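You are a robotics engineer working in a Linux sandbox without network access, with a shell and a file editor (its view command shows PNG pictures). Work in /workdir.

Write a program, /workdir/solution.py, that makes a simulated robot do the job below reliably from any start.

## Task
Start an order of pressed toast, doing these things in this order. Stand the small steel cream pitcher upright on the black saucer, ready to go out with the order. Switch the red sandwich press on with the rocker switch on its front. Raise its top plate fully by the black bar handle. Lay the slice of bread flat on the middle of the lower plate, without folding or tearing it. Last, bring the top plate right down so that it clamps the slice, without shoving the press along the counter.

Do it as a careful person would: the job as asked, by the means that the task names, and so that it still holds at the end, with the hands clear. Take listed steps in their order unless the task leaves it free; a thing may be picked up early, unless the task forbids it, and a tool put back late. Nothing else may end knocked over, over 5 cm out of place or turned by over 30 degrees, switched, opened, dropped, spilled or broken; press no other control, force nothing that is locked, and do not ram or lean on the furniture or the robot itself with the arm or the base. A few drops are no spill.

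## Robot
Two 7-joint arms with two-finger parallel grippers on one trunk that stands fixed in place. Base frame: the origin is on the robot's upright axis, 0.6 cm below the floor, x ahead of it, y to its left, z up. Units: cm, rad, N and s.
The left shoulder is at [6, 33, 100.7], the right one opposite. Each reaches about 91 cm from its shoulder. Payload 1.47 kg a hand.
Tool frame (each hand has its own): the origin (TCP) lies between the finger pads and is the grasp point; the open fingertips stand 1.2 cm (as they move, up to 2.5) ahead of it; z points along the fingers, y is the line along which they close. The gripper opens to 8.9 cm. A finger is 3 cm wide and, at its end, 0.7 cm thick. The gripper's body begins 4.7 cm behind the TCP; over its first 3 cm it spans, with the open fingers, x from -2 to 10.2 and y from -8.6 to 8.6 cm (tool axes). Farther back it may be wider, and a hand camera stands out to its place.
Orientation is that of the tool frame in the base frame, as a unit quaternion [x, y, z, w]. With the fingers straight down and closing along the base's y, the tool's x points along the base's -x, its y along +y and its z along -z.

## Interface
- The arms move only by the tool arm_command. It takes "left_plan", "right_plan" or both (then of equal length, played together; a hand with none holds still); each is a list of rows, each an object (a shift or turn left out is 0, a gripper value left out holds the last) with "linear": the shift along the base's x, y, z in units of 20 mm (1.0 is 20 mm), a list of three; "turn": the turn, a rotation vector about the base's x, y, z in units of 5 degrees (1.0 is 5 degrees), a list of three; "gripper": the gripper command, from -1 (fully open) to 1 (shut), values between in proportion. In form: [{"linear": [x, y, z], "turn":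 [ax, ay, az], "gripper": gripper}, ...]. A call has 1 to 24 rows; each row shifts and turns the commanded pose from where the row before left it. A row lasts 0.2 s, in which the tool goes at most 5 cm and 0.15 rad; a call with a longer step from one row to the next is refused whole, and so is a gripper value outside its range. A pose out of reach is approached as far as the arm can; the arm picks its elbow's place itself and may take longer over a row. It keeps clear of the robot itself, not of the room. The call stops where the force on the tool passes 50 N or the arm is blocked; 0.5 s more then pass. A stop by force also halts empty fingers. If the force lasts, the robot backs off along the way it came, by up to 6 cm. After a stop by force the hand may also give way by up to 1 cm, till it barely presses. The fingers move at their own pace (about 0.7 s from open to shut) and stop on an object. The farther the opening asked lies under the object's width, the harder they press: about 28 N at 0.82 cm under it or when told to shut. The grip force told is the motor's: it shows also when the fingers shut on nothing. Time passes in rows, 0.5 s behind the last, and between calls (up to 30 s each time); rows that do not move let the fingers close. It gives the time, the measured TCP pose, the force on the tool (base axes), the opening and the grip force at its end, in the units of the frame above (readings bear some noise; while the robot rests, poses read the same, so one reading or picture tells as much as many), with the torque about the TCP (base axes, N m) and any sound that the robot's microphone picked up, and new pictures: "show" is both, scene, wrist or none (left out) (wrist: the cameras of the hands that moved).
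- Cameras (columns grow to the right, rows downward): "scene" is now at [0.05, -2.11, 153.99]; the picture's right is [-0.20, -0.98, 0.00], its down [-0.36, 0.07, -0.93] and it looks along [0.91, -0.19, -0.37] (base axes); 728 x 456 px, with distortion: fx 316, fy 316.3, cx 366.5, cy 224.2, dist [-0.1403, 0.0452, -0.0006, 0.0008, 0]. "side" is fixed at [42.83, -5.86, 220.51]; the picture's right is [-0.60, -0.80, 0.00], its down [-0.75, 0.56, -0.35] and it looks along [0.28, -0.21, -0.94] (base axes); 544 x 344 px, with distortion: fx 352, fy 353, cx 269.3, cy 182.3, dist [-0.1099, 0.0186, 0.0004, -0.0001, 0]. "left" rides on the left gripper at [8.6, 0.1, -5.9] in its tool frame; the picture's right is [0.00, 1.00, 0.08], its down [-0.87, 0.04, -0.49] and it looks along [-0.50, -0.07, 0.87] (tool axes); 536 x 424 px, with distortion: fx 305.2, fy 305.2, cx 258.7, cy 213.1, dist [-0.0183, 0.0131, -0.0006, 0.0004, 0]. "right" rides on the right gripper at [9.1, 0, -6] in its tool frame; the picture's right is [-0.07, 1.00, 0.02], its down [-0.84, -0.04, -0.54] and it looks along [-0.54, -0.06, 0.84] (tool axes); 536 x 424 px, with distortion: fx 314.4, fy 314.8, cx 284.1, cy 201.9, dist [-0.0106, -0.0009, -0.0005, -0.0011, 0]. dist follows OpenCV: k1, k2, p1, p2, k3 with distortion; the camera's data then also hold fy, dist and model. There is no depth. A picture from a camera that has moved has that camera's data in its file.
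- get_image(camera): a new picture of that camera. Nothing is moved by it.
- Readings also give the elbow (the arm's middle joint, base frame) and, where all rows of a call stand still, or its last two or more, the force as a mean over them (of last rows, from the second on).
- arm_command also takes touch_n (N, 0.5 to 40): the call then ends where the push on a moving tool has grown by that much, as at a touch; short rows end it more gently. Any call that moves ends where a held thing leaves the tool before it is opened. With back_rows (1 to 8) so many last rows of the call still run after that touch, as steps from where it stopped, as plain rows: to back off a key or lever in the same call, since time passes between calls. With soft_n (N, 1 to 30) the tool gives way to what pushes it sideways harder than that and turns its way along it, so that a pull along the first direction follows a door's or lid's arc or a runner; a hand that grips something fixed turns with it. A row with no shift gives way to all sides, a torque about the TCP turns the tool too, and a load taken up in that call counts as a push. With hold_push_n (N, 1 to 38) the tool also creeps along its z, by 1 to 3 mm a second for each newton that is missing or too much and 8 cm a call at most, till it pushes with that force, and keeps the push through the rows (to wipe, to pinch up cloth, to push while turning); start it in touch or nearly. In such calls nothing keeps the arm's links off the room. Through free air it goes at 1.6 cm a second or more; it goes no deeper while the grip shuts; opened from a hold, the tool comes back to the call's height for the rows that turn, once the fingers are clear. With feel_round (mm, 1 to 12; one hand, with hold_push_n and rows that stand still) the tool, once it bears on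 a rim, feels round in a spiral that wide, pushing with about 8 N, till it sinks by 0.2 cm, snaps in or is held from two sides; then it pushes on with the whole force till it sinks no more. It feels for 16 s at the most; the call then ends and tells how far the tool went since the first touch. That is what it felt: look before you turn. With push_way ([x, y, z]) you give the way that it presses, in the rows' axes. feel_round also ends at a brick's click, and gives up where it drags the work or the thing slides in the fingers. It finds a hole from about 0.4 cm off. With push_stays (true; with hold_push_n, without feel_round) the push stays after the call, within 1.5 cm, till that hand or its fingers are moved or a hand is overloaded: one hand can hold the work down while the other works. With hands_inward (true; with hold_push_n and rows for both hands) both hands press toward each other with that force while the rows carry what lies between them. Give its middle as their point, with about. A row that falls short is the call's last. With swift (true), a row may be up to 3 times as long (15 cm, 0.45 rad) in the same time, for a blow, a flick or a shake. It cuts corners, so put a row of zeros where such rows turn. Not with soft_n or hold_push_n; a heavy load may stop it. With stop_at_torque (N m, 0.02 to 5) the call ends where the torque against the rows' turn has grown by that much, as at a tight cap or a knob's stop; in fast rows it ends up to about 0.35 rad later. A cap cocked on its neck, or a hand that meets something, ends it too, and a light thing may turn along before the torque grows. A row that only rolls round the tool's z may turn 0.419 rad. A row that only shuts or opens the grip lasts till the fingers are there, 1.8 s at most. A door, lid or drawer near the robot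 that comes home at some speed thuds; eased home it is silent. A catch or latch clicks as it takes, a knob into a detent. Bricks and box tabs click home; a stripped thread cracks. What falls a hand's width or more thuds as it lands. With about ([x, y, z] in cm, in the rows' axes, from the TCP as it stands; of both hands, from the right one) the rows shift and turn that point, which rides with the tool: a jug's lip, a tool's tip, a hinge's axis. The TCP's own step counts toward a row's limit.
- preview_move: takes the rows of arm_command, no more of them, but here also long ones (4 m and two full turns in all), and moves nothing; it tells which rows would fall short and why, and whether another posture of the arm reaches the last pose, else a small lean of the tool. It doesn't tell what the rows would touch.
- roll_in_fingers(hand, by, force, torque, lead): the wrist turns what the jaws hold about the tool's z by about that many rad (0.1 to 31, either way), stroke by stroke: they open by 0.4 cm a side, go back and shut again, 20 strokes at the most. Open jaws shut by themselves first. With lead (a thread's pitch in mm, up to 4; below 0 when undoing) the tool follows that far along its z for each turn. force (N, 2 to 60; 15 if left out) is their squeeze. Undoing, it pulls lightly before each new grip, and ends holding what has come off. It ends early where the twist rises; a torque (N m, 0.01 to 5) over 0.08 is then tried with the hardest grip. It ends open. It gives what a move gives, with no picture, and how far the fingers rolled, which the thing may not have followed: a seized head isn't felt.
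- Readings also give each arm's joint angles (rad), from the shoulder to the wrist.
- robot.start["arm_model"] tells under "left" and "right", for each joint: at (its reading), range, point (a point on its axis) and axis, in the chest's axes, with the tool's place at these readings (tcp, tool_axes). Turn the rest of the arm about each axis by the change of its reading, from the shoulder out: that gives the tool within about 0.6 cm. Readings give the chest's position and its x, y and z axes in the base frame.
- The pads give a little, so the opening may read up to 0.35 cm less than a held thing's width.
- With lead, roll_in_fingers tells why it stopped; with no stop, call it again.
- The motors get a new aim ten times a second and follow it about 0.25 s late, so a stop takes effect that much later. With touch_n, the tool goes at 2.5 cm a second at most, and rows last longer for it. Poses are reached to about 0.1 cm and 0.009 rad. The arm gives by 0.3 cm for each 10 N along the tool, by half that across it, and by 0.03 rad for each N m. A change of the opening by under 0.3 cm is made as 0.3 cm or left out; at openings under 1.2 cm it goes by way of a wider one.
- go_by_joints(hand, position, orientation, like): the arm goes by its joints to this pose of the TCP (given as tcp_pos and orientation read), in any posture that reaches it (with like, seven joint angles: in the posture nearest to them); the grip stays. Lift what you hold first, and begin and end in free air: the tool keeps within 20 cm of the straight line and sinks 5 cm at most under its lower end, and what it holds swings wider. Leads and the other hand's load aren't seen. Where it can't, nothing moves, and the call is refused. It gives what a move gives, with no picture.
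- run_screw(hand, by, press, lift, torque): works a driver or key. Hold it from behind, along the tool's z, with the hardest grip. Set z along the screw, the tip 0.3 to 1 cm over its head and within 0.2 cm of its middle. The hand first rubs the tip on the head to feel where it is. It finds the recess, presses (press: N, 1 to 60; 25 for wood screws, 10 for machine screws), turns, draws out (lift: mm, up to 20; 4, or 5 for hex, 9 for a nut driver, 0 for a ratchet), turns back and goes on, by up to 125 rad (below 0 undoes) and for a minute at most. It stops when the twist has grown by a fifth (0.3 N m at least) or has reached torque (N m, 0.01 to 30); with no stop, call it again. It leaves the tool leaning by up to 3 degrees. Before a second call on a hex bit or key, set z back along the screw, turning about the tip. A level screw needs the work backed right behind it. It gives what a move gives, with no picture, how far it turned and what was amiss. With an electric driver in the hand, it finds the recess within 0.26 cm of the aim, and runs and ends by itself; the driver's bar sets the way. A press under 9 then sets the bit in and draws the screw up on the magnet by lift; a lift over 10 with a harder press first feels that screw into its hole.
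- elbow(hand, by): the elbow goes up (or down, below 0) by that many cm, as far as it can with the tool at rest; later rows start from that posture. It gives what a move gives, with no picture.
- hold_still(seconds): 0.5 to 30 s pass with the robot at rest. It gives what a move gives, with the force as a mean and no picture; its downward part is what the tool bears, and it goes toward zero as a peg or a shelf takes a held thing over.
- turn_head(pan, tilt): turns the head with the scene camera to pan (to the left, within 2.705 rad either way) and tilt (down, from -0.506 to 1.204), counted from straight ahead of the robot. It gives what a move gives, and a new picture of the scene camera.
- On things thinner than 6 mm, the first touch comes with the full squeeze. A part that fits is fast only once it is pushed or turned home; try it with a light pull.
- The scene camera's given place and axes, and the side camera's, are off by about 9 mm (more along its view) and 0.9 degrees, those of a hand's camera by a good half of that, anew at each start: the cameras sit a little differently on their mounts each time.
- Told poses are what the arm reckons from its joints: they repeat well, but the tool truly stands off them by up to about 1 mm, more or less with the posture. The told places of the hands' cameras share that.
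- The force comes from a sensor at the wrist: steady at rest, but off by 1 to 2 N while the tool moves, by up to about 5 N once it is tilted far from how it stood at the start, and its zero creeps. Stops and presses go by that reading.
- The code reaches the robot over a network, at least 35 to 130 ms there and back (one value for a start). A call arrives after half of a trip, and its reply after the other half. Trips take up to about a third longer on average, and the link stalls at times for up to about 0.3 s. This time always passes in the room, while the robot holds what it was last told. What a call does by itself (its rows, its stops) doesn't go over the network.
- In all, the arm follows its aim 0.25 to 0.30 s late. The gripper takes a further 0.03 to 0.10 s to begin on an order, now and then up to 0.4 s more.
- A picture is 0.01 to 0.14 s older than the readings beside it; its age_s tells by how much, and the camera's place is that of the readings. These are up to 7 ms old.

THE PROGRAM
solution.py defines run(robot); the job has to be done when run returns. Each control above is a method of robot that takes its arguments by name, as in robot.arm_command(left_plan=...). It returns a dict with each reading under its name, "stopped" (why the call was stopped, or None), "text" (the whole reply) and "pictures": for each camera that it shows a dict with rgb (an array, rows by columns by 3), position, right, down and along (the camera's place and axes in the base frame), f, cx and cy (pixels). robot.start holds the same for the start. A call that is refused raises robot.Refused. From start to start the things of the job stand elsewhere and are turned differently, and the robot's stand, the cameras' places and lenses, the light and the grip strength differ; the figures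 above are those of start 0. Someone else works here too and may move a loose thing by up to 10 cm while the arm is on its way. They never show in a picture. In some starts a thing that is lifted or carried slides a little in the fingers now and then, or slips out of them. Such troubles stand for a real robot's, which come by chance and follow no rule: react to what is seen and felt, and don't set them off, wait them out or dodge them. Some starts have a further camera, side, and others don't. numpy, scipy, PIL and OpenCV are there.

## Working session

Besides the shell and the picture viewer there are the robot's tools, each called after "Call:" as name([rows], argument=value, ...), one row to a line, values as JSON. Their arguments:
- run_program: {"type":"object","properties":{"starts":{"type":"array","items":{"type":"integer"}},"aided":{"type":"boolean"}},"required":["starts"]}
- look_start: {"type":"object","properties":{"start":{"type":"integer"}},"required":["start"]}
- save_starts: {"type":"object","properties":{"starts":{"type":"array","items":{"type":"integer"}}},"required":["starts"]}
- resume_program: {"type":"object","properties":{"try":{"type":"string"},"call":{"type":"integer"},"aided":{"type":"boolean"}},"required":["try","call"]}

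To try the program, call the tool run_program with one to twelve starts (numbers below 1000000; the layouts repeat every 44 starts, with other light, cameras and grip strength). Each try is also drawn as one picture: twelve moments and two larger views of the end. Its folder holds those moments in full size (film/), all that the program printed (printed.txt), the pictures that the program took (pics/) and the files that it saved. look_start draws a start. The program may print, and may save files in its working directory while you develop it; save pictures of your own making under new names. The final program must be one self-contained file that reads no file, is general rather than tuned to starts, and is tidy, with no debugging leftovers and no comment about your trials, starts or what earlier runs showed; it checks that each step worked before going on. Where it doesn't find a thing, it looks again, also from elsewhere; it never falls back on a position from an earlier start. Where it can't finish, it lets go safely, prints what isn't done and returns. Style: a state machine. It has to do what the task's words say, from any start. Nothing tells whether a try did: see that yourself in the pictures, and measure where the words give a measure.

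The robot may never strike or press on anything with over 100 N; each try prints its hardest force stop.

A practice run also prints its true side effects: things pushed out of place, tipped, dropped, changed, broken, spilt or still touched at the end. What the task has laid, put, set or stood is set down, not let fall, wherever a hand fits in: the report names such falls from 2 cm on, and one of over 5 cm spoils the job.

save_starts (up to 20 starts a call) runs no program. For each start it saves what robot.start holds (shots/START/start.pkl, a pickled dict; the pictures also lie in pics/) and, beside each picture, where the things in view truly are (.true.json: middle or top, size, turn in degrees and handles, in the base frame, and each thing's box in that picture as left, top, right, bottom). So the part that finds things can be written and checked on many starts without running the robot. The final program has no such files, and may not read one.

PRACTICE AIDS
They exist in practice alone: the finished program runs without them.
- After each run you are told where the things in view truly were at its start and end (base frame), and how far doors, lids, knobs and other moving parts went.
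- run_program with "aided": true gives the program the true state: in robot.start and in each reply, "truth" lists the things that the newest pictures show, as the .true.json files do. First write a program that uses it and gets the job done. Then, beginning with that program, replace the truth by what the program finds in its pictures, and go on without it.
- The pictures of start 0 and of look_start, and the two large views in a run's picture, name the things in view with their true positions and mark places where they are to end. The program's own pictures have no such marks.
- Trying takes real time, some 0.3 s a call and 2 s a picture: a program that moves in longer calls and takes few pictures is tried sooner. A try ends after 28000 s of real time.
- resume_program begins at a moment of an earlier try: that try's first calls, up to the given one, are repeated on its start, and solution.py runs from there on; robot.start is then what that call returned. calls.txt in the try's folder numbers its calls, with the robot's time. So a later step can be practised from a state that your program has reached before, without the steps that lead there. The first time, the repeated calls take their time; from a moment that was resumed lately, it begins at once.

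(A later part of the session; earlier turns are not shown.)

```bash
cd /workdir && ls && wc -l src/* && cat mk.sh ed.py && cat src/h_job.py
```

```text
X
__pycache__
dev
dry.py
ed.py
fake.py
ff.py
he.py
kf.py
kitchens.pkl
kn.py
last.sh
lg.sh
lib.py
mk.sh
mont.py
pf.py
pics
pm.py
resume.pkl
room.py
runs
shots
show.py
solution.py
src
src_v1
start0
sv.py
t.py
t10.py
t11.py
t12.py
t13.py
t2.py
t3.py
t4.py
t5.py
t6.py
t7.py
t8.py
t9.py
tab.py
tb.py
te.py
   84 src/a_geom.py
  102 src/b_arm.py
  126 src/c_world.py
  268 src/d_body.py
  157 src/e_view.py
  170 src/f_find.py
   43 src/g_eyes.py
  672 src/h_job.py
 1622 total
#!/bin/bash
cd /workdir; for f in src/*.py; do cat $f | sed -e :a -e '/^\n*$/{$d;N;ba' -e '}'; echo; echo; done > solution.py; cat dev/dbg.py "$@" >> solution.py; python3 -m py_compile solution.py; date
def rep(f,a,b,n=1):
    f='/workdir/'+(f if '.' in f else __import__('glob').glob('/workdir/src/'+f+'_*')[0][9:]); s=open(f).read()
    assert s.count(a)>=1 and (n==0 or s.count(a)==n),(f,s.count(a),a[:60]); open(f,'w').write(s.replace(a,b))
def cut(f,a,z,b):
    """replace from a up to (not including) z"""
    f='/workdir/'+(f if '.' in f else __import__('glob').glob('/workdir/src/'+f+'_*')[0][9:]); s=open(f).read()
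    assert s.count(a)==1,(f,s.count(a),a); i=s.index(a); j=s.index(z,i+len(a)) if z else len(s); open(f,'w').write(s[:i]+b+s[j:])
# ---------------------------------------------------------------- the job

HAND_CAMERA = np.array([8.8, 0.0, -6.0])
SHUT_TIPS = np.array([(x, y, lead(0) - 0.1) for x in (-1.4, 1.4) for y in (-0.6, 0.6)])
PITCHER_FREE, PITCHER_HELD, CARRIED = 8.5, 5.2, SAUCER_HEIGHT + 2.1
BAR_FREE, BAR_CAGED, BAR_HELD = 4.2, 2.7, 1.8
BREAD_PUSHED, BREAD_FREE, BREAD_HELD, BREAD_LOOSE = 4.5, 4.0, 0.92, 2.2
OVERHANG, SLICE_SEEN = 3.7, 0.72
HELD_ABOVE, STRETCHED_ABOVE = 60.0, 92.0
BAR_SIDES, BAR_REACH = (0, -6.5, 6.5), 92.0
GIVE_IN_PUSH, GIVE_IN_PULL = 0.35, 0.55


def by_lower_tip(tip, heading, pitch, roll, opening):
    """The pose of a hand on its side whose lower finger has the end of its pad at that point."""
    axes = tool_frame(heading, pitch, roll)
    return tip - axes @ (0, np.sign(roll) * opening / 2, lead(opening)), axes


def by_bar(press, side, low, high, roll, skew, short, angle):
    """The pose of a hand that has one finger under the bar and one over it. Near the top it bears
    down a little, since a press that is lifted off its feet swings round."""
    axes = tool_frame(press.yaw, low + (high - low) * angle / FULLY_RAISED, roll) @ turn((0, 1, 0), skew)
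    return (press.world(swung(BAR + (0, side, 0), angle)) - np.interp(angle, (45, HELD_ABOVE), (0.5, short)) * axes[:, 2]
            - np.interp(angle, (HELD_ABOVE, STRETCHED_ABOVE), (0, 0.4)) * UP), axes


def in_sight(eye, target, solids):
    line = target + np.linspace(0.1, 1, 20)[:, None] * (eye - target)
    return all(solid(line).min() > 0.4 for solid in solids.values())


def apart(a, b):
    return float(np.linalg.norm((a.at - b.at)[:2]))


def around(place, far, step):
    return place.at + grid((-far, far), (-far, far), step)


class Job:
    """The state machine. A check state looks at how a step stands, and names either the state that
    works at it or the next step's check. After the work, done or given up, the same check comes again."""

    STEPS = ("the pitcher is not on the saucer", "the press is not switched on", "the top plate was not raised",
             "the slice is not on the lower plate", "the top plate is not down on the slice")
    PATIENCE = 8

    def __init__(self, robot):
        self.body = Body(robot)
        self.eyes = Eyes(self.body)
        self.kitchen = Kitchen()
        self.gaze = np.array(robot.start["head pan, tilt"])
        self.visits = collections.Counter()
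        self.done = 0

    def run(self):
        checks = {self.move_pitcher: self.check_pitcher, self.shift_press: self.check_raised,
                  self.draw_press: self.check_raised, self.raise_plate: self.check_raised,
                  self.slide_to_edge: self.check_slice, self.lay_slice: self.check_slice,
                  self.centre_slice: self.check_slice, self.lower_plate: self.check_lowered}
        state = self.survey
        state = resumed(self) or state #DBG
        while state and self.visits[state] < self.PATIENCE:
            self.visits[state] += 1
            entered(self,state) #DBG
            state = self.attempt(state, checks.get(state, state))
            if D.get('tr',0)>=4: return #DBG
        if self.body.busy:
            self.attempt(self.stand_back, None)
        if state:
            print("Not done: " + "; ".join(self.STEPS[self.done:]) + ".")
        else:
            print("Done: the pitcher is on the saucer, and the press is on and shut on the slice.")

    def attempt(self, state, otherwise):
        """Runs a state, and gives the next one."""
        try:
            return state()
        except (Trouble, self.body.robot.Refused) as trouble:
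            print(f"{state.__name__}: {trouble}")
            troubled() #DBG
            return otherwise

    def stand_back(self):
        self.body.park(self.kitchen.solids())

    # ------------------------------------------------------------ looking

    def overview(self):
        """Pictures from the head, with the arms out of the way: straight at the work first, then round it."""
        if self.body.busy:
            self.stand_back()
        for aside in ((0, 0), (0.35, 0), (-0.35, 0), (0, 0.3)):
            there = np.abs(self.gaze + aside - self.body.now["head pan, tilt"]).max() < 0.03
            yield self.eyes.head(None if there else self.gaze + aside)

    def seek(self, name, find, enough):
        for view in self.overview():
            place = find(view)
            found(name,place) #DBG
            if place.score > enough:
                return place
        raise Trouble(f"the {name} is not to be seen")

    def look_at(self, target, distance, hands=HANDS):
        """A picture from a hand's camera, from well above the target."""
        ways = []
        for aside, down, farther in itertools.product(range(-90, 91, 15), (80, 70, 60, 50), (0, 5)):
            heading = self.kitchen.counter.yaw + aside
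            axes = tool_frame(heading, down - 22)
            eye = target - (distance + farther) * tool_frame(heading, down)[:, 2]
            ways.append((abs(aside) / 200 + abs(down - 72) / 30 + farther / 30, [(eye - axes @ HAND_CAMERA, axes)], (aside, down)))
        return self.eyes.hand(self.body.choose(ways, [(OPEN, self.kitchen.solids(), ())], hands)[0])

    def beside_press(self, depth, along, step):
        """Spots on the counter: so far in from its edge, and so far to the left of the press."""
        counter = self.kitchen.counter
        return counter.world(grid(depth, counter.local(self.kitchen.press.world(PLATE))[1] + np.array(along), step))

    def find_obstacles(self, view):
        kitchen = self.kitchen
        kitchen.kettle = find_kettle(view, self.beside_press((30, 52), (20, 70), 1.5))
        bowl = locate(view, bowl_shape, self.beside_press((3, 35), (-55, -18), 1), 0.8)
        kitchen.bowl = bowl if bowl.score > 0.4 else None
        found('kettle',kitchen.kettle); found('bowl',bowl) #DBG

    def find_saucer(self, view, spots=None):
        spots = self.beside_press((2, 42), (15, 75), 1.2) if spots is None else spots
        spots[:, 2] = self.kitchen.height
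        return locate(view, saucer_shape, spots, 0.8)

    def find_pitcher(self, view, spots=None):
        """The pitcher stands on the counter or, somewhat higher, on the saucer."""
        spots = self.beside_press((2, 45), (12, 70), 0.7) if spots is None else spots
        spots[:, 2] = self.kitchen.height + SAUCER_FLOOR * (np.linalg.norm((spots - self.kitchen.saucer.at)[:, :2], axis=1) < 6)
        pitcher = locate(view, pitcher_shape, spots, 0.5)
        pitcher.yaw, pitcher.clarity = find_ear(view, pitcher)
        pitcher.axes = turn(UP, pitcher.yaw)
        return pitcher

    def find_bread(self, view, spots=None):
        """The slice lies on the counter or on the lower plate."""
        spots = self.beside_press((-1, 40), (-15, 65), 1.1) if spots is None else spots
        spots[:, 2] = self.kitchen.height + PLATE[2] * self.over_plate(spots)
        places = candidates(view, bread_shape, spots, 0.7, np.arange(0, 180, 22.5), (3, 3, 0, 15))
        return max((measure_bread(view, measure_bread(view, place)) if place.score > 0.25 else place for place in places),
                   key=lambda place: place.score)

    def over_plate(self, points):
        return (np.abs(self.kitchen.press.local(points) - PLATE)[..., :2] < (11, 15)).all(-1)

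    def find_press_again(self, view, raised, free_height=0.0):
        press = self.kitchen.press
        return locate(view, plate_shape if raised else press_shape, around(press, 12, 1.2), 1,
                      press.yaw + np.arange(-24, 25, 6), (3, 3, free_height, 10))

    def measure_press(self, free_height=0.0):
        view = self.look_at(self.kitchen.press.world((-17, 0, 10)), 32)
        press = self.find_press_again(view, self.kitchen.raised, free_height)
        found('press',press) #DBG
        if press.score < 0.45:
            raise Trouble("the hand's camera does not find the press")
        return press

    def see_plate(self):
        """Tells from the head whether the top plate lies shut, stands balanced or leans on its stop."""
        for view in self.overview():
            shut, opened = self.find_press_again(view, False), self.find_press_again(view, True)
            fits = {0.0: shut.score} if opened.score < shut.score + 0.25 else {
                angle: refine(view, lambda v, p: press_shape(v, p, angle)[1:], opened, 1.5, (0.5, 0.5, 0.3, 0)).score
                for angle in (BALANCED, FULLY_RAISED)}
            print('   plate %.2f %.2f'%(shut.score,opened.score),np.array(list(fits.values()))) #DBG
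            if max(fits.values()) > 0.3:
                self.kitchen.raised = max(fits, key=fits.get)
                return
        raise Trouble("the top plate is neither up nor down")

    # ------------------------------------------------------------ states

    def survey(self):
        """Finds the press and the room round it, and takes the arms out of the head's view."""
        kitchen = self.kitchen
        for view in self.overview():
            press = find_press(view)
            counter = find_counter(view, press)
            found('press',press); found('counter',counter) #DBG
            if press.score > 0.3 and counter.score > 0.4:
                break
        else:
            raise Trouble("the press is not to be seen")
        kitchen.press, kitchen.counter = press, counter
        self.find_obstacles(view)
        kitchen.saucer = self.find_saucer(view)
        for hand in HANDS:
            self.body.settle(hand, kitchen.solids(), view.at, self.beside_press((0, 61), (-35, 56), 30))
        sight = self.beside_press((20, 21), (12, 13), 1)[0] - view.at
        self.gaze = np.array([np.arctan2(sight[1], sight[0]), np.arcsin(-unit(sight)[2]) - 0.1])
        return self.align

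    def align(self):
        """Measures the press with a hand's camera, and corrects the head's camera by it."""
        kitchen, eyes = self.kitchen, self.eyes
        eyes.as_seen = eyes.as_it_is
        view = next(self.overview())
        seen = kitchen.press = find_press(view)
        found('press',seen) #DBG
        kitchen.counter = find_counter(view, seen)
        self.find_obstacles(view)
        press = self.measure_press(free_height=2.0)
        if apart(press, seen) > 5:
            raise Trouble("the cameras disagree about the press")
        eyes.as_seen, eyes.as_it_is, kitchen.press = seen, press, press
        eyes.correct(view)
        kitchen.counter = find_counter(view, press)
        self.find_obstacles(view)
        kitchen.saucer = self.find_saucer(view)
        kitchen.pitcher, kitchen.bread = self.find_pitcher(view), self.find_bread(view)
        return self.feel_counter

    def feel_counter(self):
        """Touches the counter's top and its front edge, at a free spot near the slice."""
        kitchen, body, counter = self.kitchen, self.body, self.kitchen.counter
        slice_x, slice_y, _ = counter.local(kitchen.bread.at)
        inward, ways = counter.axes[:, 0], []
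        for along, aside, pitch, roll in itertools.product(range(-36, 37, 6), (-30, 0, 30), (50, 65), (90, -90)):
            if np.hypot(along, slice_x - 2.5) > 12:
                axes = tool_frame(counter.yaw + aside, pitch, roll)
                tips = SHUT_TIPS @ axes.T
                foremost = (tips @ inward).max() * inward + tips[:, 2].min() * UP
                poses = [(counter.world((x, slice_y + along, z)) - foremost, axes)
                         for x, z in ((1, 8), (2.5, 1.2), (-2, 1.2), (-2, -1.6), (-2, 8))]
                ways.append((abs(along) / 40 + abs(aside) / 100, poses, (along, aside, pitch)))
        hand, poses, _ = body.choose(ways, [(0, kitchen.solids(), ())] * 5)
        try:
            body.move(hand, poses[1:2], step=2)
            top = self.touch(hand, -UP, 2.4)
            body.move(hand, poses[1:4], step=1.5)
            edge = self.touch(hand, inward, 4)
            body.move(hand, poses[3:4])
        finally:
            body.glide(hand, poses[4:])
        rise = top[2] - kitchen.height
        print('   felt',top[2],rise,counter.local(edge)) #DBG
        if rise > 0.7:
            kitchen.bread = self.seek("slice", self.find_bread, SLICE_SEEN)
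            raise Trouble("something lay under the fingers")
        counter.at = counter.world((counter.local(edge)[0], 0, rise))
        kitchen.press = Place(kitchen.press.at + rise * UP, kitchen.press.yaw)
        return self.check_pitcher

    def touch(self, hand, way, far, step=0.17):
        """Goes that way with shut fingers till they touch; gives their leading corner."""
        body = self.body
        if not body.glide(hand, body.shifted(hand, far * way), step=step, touch_n=2.5):
            raise Trouble("the fingers touched nothing")
        position, axes = body.pose(hand)
        tips = position + SHUT_TIPS @ axes.T
        return tips[(tips @ way).argmax()]

    def check_pitcher(self):
        """Measures saucer and pitcher from above; the pitcher has to stand upright in the saucer's middle."""
        kitchen = self.kitchen
        if min(kitchen.saucer.score, kitchen.pitcher.score) < 0.35:
            kitchen.saucer = self.seek("saucer", self.find_saucer, 0.35)
            kitchen.pitcher = self.seek("pitcher", self.find_pitcher, 0.35)
        view = self.look_at((kitchen.saucer.at + kitchen.pitcher.at) / 2 + 5 * UP, 24 + apart(kitchen.saucer, kitchen.pitcher) / 3)
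        kitchen.saucer = self.find_saucer(view, around(kitchen.saucer, 11, 0.8))
        kitchen.pitcher = self.find_pitcher(view, around(kitchen.pitcher, 11, 0.5))
        found('saucer',kitchen.saucer); found('pitcher',kitchen.pitcher) #DBG
        if min(kitchen.saucer.score, kitchen.pitcher.score) < 0.35:
            raise Trouble("the hand's camera does not find both pitcher and saucer")
< truncated lines 337-492 >
...uld be beyond both hands' reach, were the press that much nearer."""
        bar = self.kitchen.press.world(swung(BAR + xyz(0, BAR_SIDES, 0), FULLY_RAISED) - (nearer, 0, 0))
        return min(np.linalg.norm(bar - arm.shoulder, axis=1).min() for arm in self.body.arms.values()) - BAR_REACH

    def draw_press(self):
        """Where the bar could not be fetched down again, the press is first drawn nearer by the little that is lacking."""
        body, nearer = self.body, min(np.arange(0.3, 3.1, 0.1), key=lambda nearer: abs(self.overreach(nearer)))
        with self.holding_bar(0, sides=(0,)) as (hand, _):
            body.move(hand, body.shifted(hand, -(nearer + GIVE_IN_PULL) * self.kitchen.press.axes[:, 0]), step=0.2, touch_n=30)
            print('   drawn',nearer,body.force(hand)) #DBG
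        return self.check_raised

    def bar_ways(self, end, sides=BAR_SIDES):
        """Ways to take the bar and to bring the top plate to that angle, and their stages."""
        solids, angles, ways = self.kitchen.solids, np.linspace(self.kitchen.raised, end, 5), []
        easy = itertools.product(sides, (20, 35, 50), (-15, 0, 10, 25, 40), (90, -90), (0, -15, 15, -35, 35), (0.5, 1.4))
        stretched = itertools.product(sides, (20,), (-15, -8, -2), (90, -90), range(-48, 49, 6), (1.9, 2.3))
        for style in itertools.chain(easy, stretched):
            side, low, high, _, skew, short = style
            grasp = functools.partial(by_bar, self.kitchen.press, *style)
            poses = [grasp(angle) for angle in angles]
            before, after = [(position - 6 * axes[:, 2], axes) for position, axes in (poses[0], poses[-1])]
            ways.append(((low - high + abs(skew) + 3 * abs(side)) / 100 + 2 * short, [before, *poses, after], grasp))
        return ways, ([(BAR_FREE, solids(), ()), (BAR_FREE, solids(), ("bar",))]
                      + [(BAR_CAGED, solids(max(a, b)), ("bar",)) for a, b in zip(angles, angles[1:])]
                      + [(BAR_FREE, solids(end), ("bar",))])

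    @contextlib.contextmanager
    def holding_bar(self, end, sides=BAR_SIDES):
        """Takes the bar in a grasp that can bring the top plate to that angle; afterwards lets go and draws back."""
        body = self.body
        hand, poses, grasp = body.choose(*self.bar_ways(end, sides))
        try:
            body.move(hand, poses[1:2], step=0.5, touch_n=6)
            body.grip(hand, BAR_HELD)
            self.check_hold(hand, 1.95, 2.7)
            yield hand, grasp
        finally:
            body.grip(hand, BAR_FREE)
            body.glide(hand, body.shifted(hand, -6 * body.aim[hand][1][:, 2]), step=1.2)

    def bar_angle(self, hand, grasp):
        return min(np.arange(0, 100.5, 0.5), key=lambda angle: np.linalg.norm(grasp(angle)[0] - self.body.aim[hand][0]))

    def swing(self, hand, grasp, end):
        """Low down the plate's weight keeps the bar on the lower finger, and the grip is loose; higher up the
        bar is held, and pressed lightly toward the hinge so that the press stays on its feet."""
        body = self.body
        now = self.bar_angle(hand, grasp)
        stops = np.unique(np.clip((0, HELD_ABOVE, STRETCHED_ABOVE, FULLY_RAISED), *sorted((now, end))))[::1 if now < end else -1]
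        for a, b in zip(stops, stops[1:]):
            body.grip(hand, BAR_HELD if max(a, b) > HELD_ABOVE else BAR_CAGED)
            push = {}
            if HELD_ABOVE < max(a, b) <= STRETCHED_ABOVE:
                self.check_hold(hand, 1.95, 2.7)
                push = {"hold_push_n": 1.5, "push_way": [0, 0, -1]}
            body.move(hand, map(grasp, np.linspace(a, b, int(abs(b - a) / 2.5) + 2)[1:]), **push)
            peek(self,hand,'arc'); print('   arc',a,b,D['T'].get('sandwich press plate',{}).get('now'),body.force(hand)@self.kitchen.press.axes,body.aim[hand][0]-grasp(b)[0]) #DBG

    def swing_plate(self, end):
        """Swings the top plate to that angle. Should that fail where the plate would fall, it is eased down before letting go."""
        with self.holding_bar(end) as (hand, grasp):
            try:
                self.swing(hand, grasp, end)
            except Trouble:
                now = self.bar_angle(hand, grasp)
                if min(now, end) < BALANCED + 8:
                    self.body.grip(hand, BAR_CAGED)
                    self.body.glide(hand, map(grasp, np.linspace(now, RESTING, int(now / 2.5) + 2)), touch_n=15)
                raise
        self.kitchen.raised = FULLY_RAISED * (end > BALANCED)

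    def raise_plate(self):
        """Past its balance the plate leans back onto its stop, should the arm not reach all the way with ease."""
        self.swing_plate(min(98, 96 - 2 * self.overreach(0)))
        return self.check_raised

    def check_slice(self):
        """Measures the slice from above; it has to lie spread out in the middle of the lower plate."""
        kitchen = self.kitchen
        if kitchen.bread.score < SLICE_SEEN:
            kitchen.bread = self.seek("slice", self.find_bread, SLICE_SEEN)
        view = self.look_at(kitchen.bread.at, 26)
        if self.over_plate(kitchen.bread.at):
            press = self.find_press_again(view, True)
            found('press',press) #DBG
            kitchen.press = press if press.score > 0.55 else self.measure_press()
        bread = kitchen.bread = self.find_bread(view, around(kitchen.bread, 11, 0.9))
        found('slice',bread) #DBG
        if bread.score < SLICE_SEEN:
            raise Trouble("the hand's camera does not find the slice")
        if not self.over_plate(bread.at):
            return self.lay_slice if self.overhangs(bread) else self.slide_to_edge
        if apart(bread, Place(kitchen.press.world(PLATE))) > 1.6:
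            return self.centre_slice
        if bread.half.min() < 4.3:
            raise Trouble("the slice does not lie spread out")
        self.done = 4
        return self.lower_plate

    def overhangs(self, bread):
        """Whether the slice lies square to the counter's edge, and far enough over it to be pinched."""
        counter = self.kitchen.counter
        return (abs(wrap(bread.yaw - counter.yaw, 90)) < 12 and bread.half.mean() - counter.local(bread.at)[0] > OVERHANG - 0.5
                and bool(self.body.plan(*self.carry_ways(bread))))

    def slide(self, goals, forward):
        """Slides the slice to one of these (cost, place) with two fingertips resting on it that far ahead of its middle."""
        kitchen, body, bread = self.kitchen, self.body, self.kitchen.bread
        solids, ways = kitchen.solids(), []

        def poses_for(start, goal, heading, pitch):
            spin = turn(UP, wrap(start.yaw - goal.yaw, 180))
            axes = tool_frame(heading, pitch)
            offset = forward + (BREAD_THICKNESS - 0.25 + 1.2 * cos(pitch)) * UP - lead(BREAD_PUSHED) * axes[:, 2]
            first, last = (start.at + spin @ offset, spin @ axes), (goal.at + offset, axes)
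            return [(first[0] - 12 * first[1][:, 2], first[1]), first, last, (last[0] - 12 * axes[:, 2], axes)]

        for (cost, goal), heading, pitch in itertools.product(goals, kitchen.counter.yaw + np.arange(-180, 180, 30), (90, 75, 60)):
            ways.append((cost + (90 - pitch) / 20 + abs(sin(heading - kitchen.counter.yaw)), poses_for(bread, goal, heading, pitch), (goal, heading, pitch)))
        hand, _, style = body.choose(ways, [(BREAD_PUSHED, solids, ("counter", "press"))] * 4)
        seen = self.find_bread(self.eyes.hand(hand), around(bread, 5, 0.8))
        found('slice',seen) #DBG
        if seen.score < SLICE_SEEN or apart(seen, bread) > 2.5 or abs(wrap(seen.yaw - bread.yaw, 90)) > 20:
            raise Trouble("the slice is not where it was")
        poses = poses_for(Place(seen.at, bread.yaw + wrap(seen.yaw - bread.yaw, 90)), *style)
        try:
            body.move(hand, [poses[0], (poses[1][0] + 1.5 * UP, poses[1][1])], step=2.5)
            body.glide(hand, poses[1:2], step=0.4, touch_n=5)
            body.move(hand, poses[2:3], step=1, swing=0.1)
            print('   slid',body.force(hand)) #DBG
        finally:
            body.glide(hand, body.shifted(hand, UP) + body.shifted(hand, poses[3][0] - poses[2][0]), step=2.5)
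        kitchen.bread = self.find_bread(self.eyes.hand(hand), around(style[0], 5, 0.8))
        found('slice',kitchen.bread) #DBG
        if kitchen.bread.score < SLICE_SEEN or apart(kitchen.bread, style[0]) > 1.5:
            raise Trouble("the slice did not follow the fingers")

    def gap_round(self, crust):
        """How near these points of the slice come to the things on the counter."""
        solids = self.kitchen.solids()
        return min(solids[name](crust).min() for name in ("press", "saucer", "kettle"))

    def carry_ways(self, bread):
        """Ways to pinch the slice where it overhangs the edge and to lay it on the plate, and their stages."""
        kitchen, counter = self.kitchen, self.kitchen.counter
        depth, along, _ = counter.local(bread.at)
        half = bread.half[int(abs(wrap(bread.yaw - counter.yaw, 180)) > 45)]
        solids, crust, ways = kitchen.solids(), bread.world(slab(UP, bread.half, 1.5)), []
        room = next(far for far in range(8) if far == 7 or self.gap_round(crust + (far + 2) * counter.axes[:, 0]) < 0)
        for aside, pitch, roll, turned, inward in itertools.product(range(-45, 46, 15), (20, 28), (90, -90), range(-75, 76, 15), {room, 0}):
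            heading, laying = counter.yaw + aside, kitchen.press.yaw + turned
            ahead, onward = level(heading), level(laying)
            under, scooped = (0.1 + OVERHANG * sin(pitch)) * UP, 5.6 * sin(pitch) * (UP + 0.2 * ahead)
            tip = counter.world((-0.25 - 1.5 * abs(sin(aside)), along - 2.5 * sin(aside), 0))
            inside = tip + inward * counter.axes[:, 0]
            middle = (bread.at - tip) @ turn(UP, heading) + (0.1, 0, 0)
            free = middle[0] + half * (1 + 0.3 * abs(sin(2 * aside)))
            far_edge = kitchen.press.world(PLATE) - turn(UP, laying) @ middle + free * onward

            def lowered(slope, opening=BREAD_HELD, shift=0):
                return by_lower_tip(far_edge + free * (sin(slope) * UP - cos(slope) * onward) + shift,
                                    laying, np.interp(slope, (6, 68), (39, 55)), roll, opening)

            poses = [by_lower_tip(tip - 4 * ahead + 8 * UP, heading, 35, roll, BREAD_FREE),
                     by_lower_tip(tip - 4.5 * ahead - under, heading, pitch, roll, BREAD_FREE),
                     by_lower_tip(tip - under, heading, pitch, roll, BREAD_FREE),
                     by_lower_tip(tip + scooped, heading, pitch, roll, BREAD_FREE),
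                     by_lower_tip(tip + scooped, heading, pitch, roll, BREAD_HELD),
                     by_lower_tip(inside + 4 * UP, heading, 36, roll, BREAD_HELD),
                     by_lower_tip(inside + (free + 1.5) * UP + 5.5 * ahead, heading, 56, roll, BREAD_HELD),
                     by_lower_tip(inside + (free + 8) * UP + 8 * counter.axes[:, 0], heading, 56, roll, BREAD_HELD),
                     lowered(68, shift=2.5 * UP), lowered(68), lowered(48), lowered(27), lowered(6),
                     lowered(6, BREAD_LOOSE), lowered(6, BREAD_LOOSE, -3.5 * onward), lowered(6, BREAD_LOOSE, 8 * UP - 6.5 * onward)]
            ways.append(((aside / 25) ** 2 + (pitch - 20) / 12 + abs(turned - aside) / 150 - inward / 5, poses, (aside, pitch, roll, turned, inward)))
        return ways, ([(BREAD_FREE, solids, ("counter",))] * 4 + [(BREAD_HELD, solids, ("counter", "press"))] * 9
                      + [(BREAD_LOOSE, solids, ("press",))] * 3)

    def slide_to_edge(self):
        """The slice is too limp to be taken across; it is slid partly over the edge, to be taken by its faces."""
        kitchen, counter = self.kitchen, self.kitchen.counter
        bread, goals = kitchen.bread, []
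        for along, side in itertools.product((0, -3, 3, -6, 6), (0, 1)):
            goal = Place(counter.world((bread.half[side] - OVERHANG, counter.local(bread.at)[1] + along, 0)), counter.yaw + 90 * side)
            goal.half, spin = bread.half, wrap(goal.yaw - bread.yaw, 180)
            crusts = np.array([Place(bread.at + part * (goal.at - bread.at), bread.yaw + part * spin).world(slab(UP, bread.half, 1.5))
                               for part in np.linspace(0.2, 1, 9)])
            plans = self.body.plan(*self.carry_ways(goal)) if abs(spin) < 60 else []
            if plans:
                goals.append((plans[0][0] + abs(along) / 20 + abs(spin) / 60 + 2 * np.exp(-self.gap_round(crusts)), goal))
        self.slide(goals, 1.0 * counter.axes[:, 0])
        return self.lay_slice

    def lay_slice(self):
        """Scoops the overhang up till it lies flat on the lower finger and pinches it, pushes the slice back
        from the edge, lifts it till it hangs, lands its far edge on the plate and lowers the rest."""
        kitchen, body = self.kitchen, self.body
        hand, poses, _ = body.choose(*self.carry_ways(kitchen.bread))
        seen = self.find_bread(self.eyes.hand(hand), around(kitchen.bread, 4, 0.8))
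        found('slice',seen) #DBG
        if seen.score < SLICE_SEEN or apart(seen, kitchen.bread) > 1.5:
            raise Trouble("the slice is not where it was")
        try:
            body.move(hand, poses[1:2], step=1.5)
            body.glide(hand, poses[2:3], step=0.5, touch_n=4)
            peek(self,hand,'under') #DBG
            body.move(hand, [(poses[2][0] + 2 * UP, poses[2][1]), poses[3]], step=0.6)
            body.glide(hand, poses[4:5], opening=BREAD_LOOSE)
            body.grip(hand, BREAD_HELD)
            body.grip(hand, BREAD_HELD)
            peek(self,hand,'shut') #DBG
            if body.now[hand + "_grip_force"] < 0.3:
                raise Trouble("the fingers missed the slice")
            extra(self,hand,poses) #DBG
            body.move(hand, poses[5:7], step=1, swing=0.08)
            peek(self,hand,'up') #DBG
            body.move(hand, poses[7:9], step=2)
            kitchen.bread.at = kitchen.press.world(PLATE)
            body.move(hand, poses[9:13], step=0.8)
        finally:
            loosen, draw, lift = np.diff([pose[0] for pose in poses[12:]], axis=0)
            body.glide(hand, body.shifted(hand, loosen), opening=BREAD_LOOSE)
            body.glide(hand, body.shifted(hand, draw), step=0.6)
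            body.glide(hand, body.shifted(hand, lift), step=2)
        return self.check_slice

    def centre_slice(self):
        self.slide([(0, Place(self.kitchen.press.world(PLATE), self.kitchen.bread.yaw))], np.zeros(3))
        return self.check_slice

    def lower_plate(self):
        self.swing_plate(RESTING)
        return self.check_lowered

    def check_lowered(self):
        self.see_plate()
        if self.kitchen.raised:
            self.kitchen.press = self.measure_press()
            return self.lower_plate
        self.done = 5
        return None


def run(robot):
    Job(robot).run()
```

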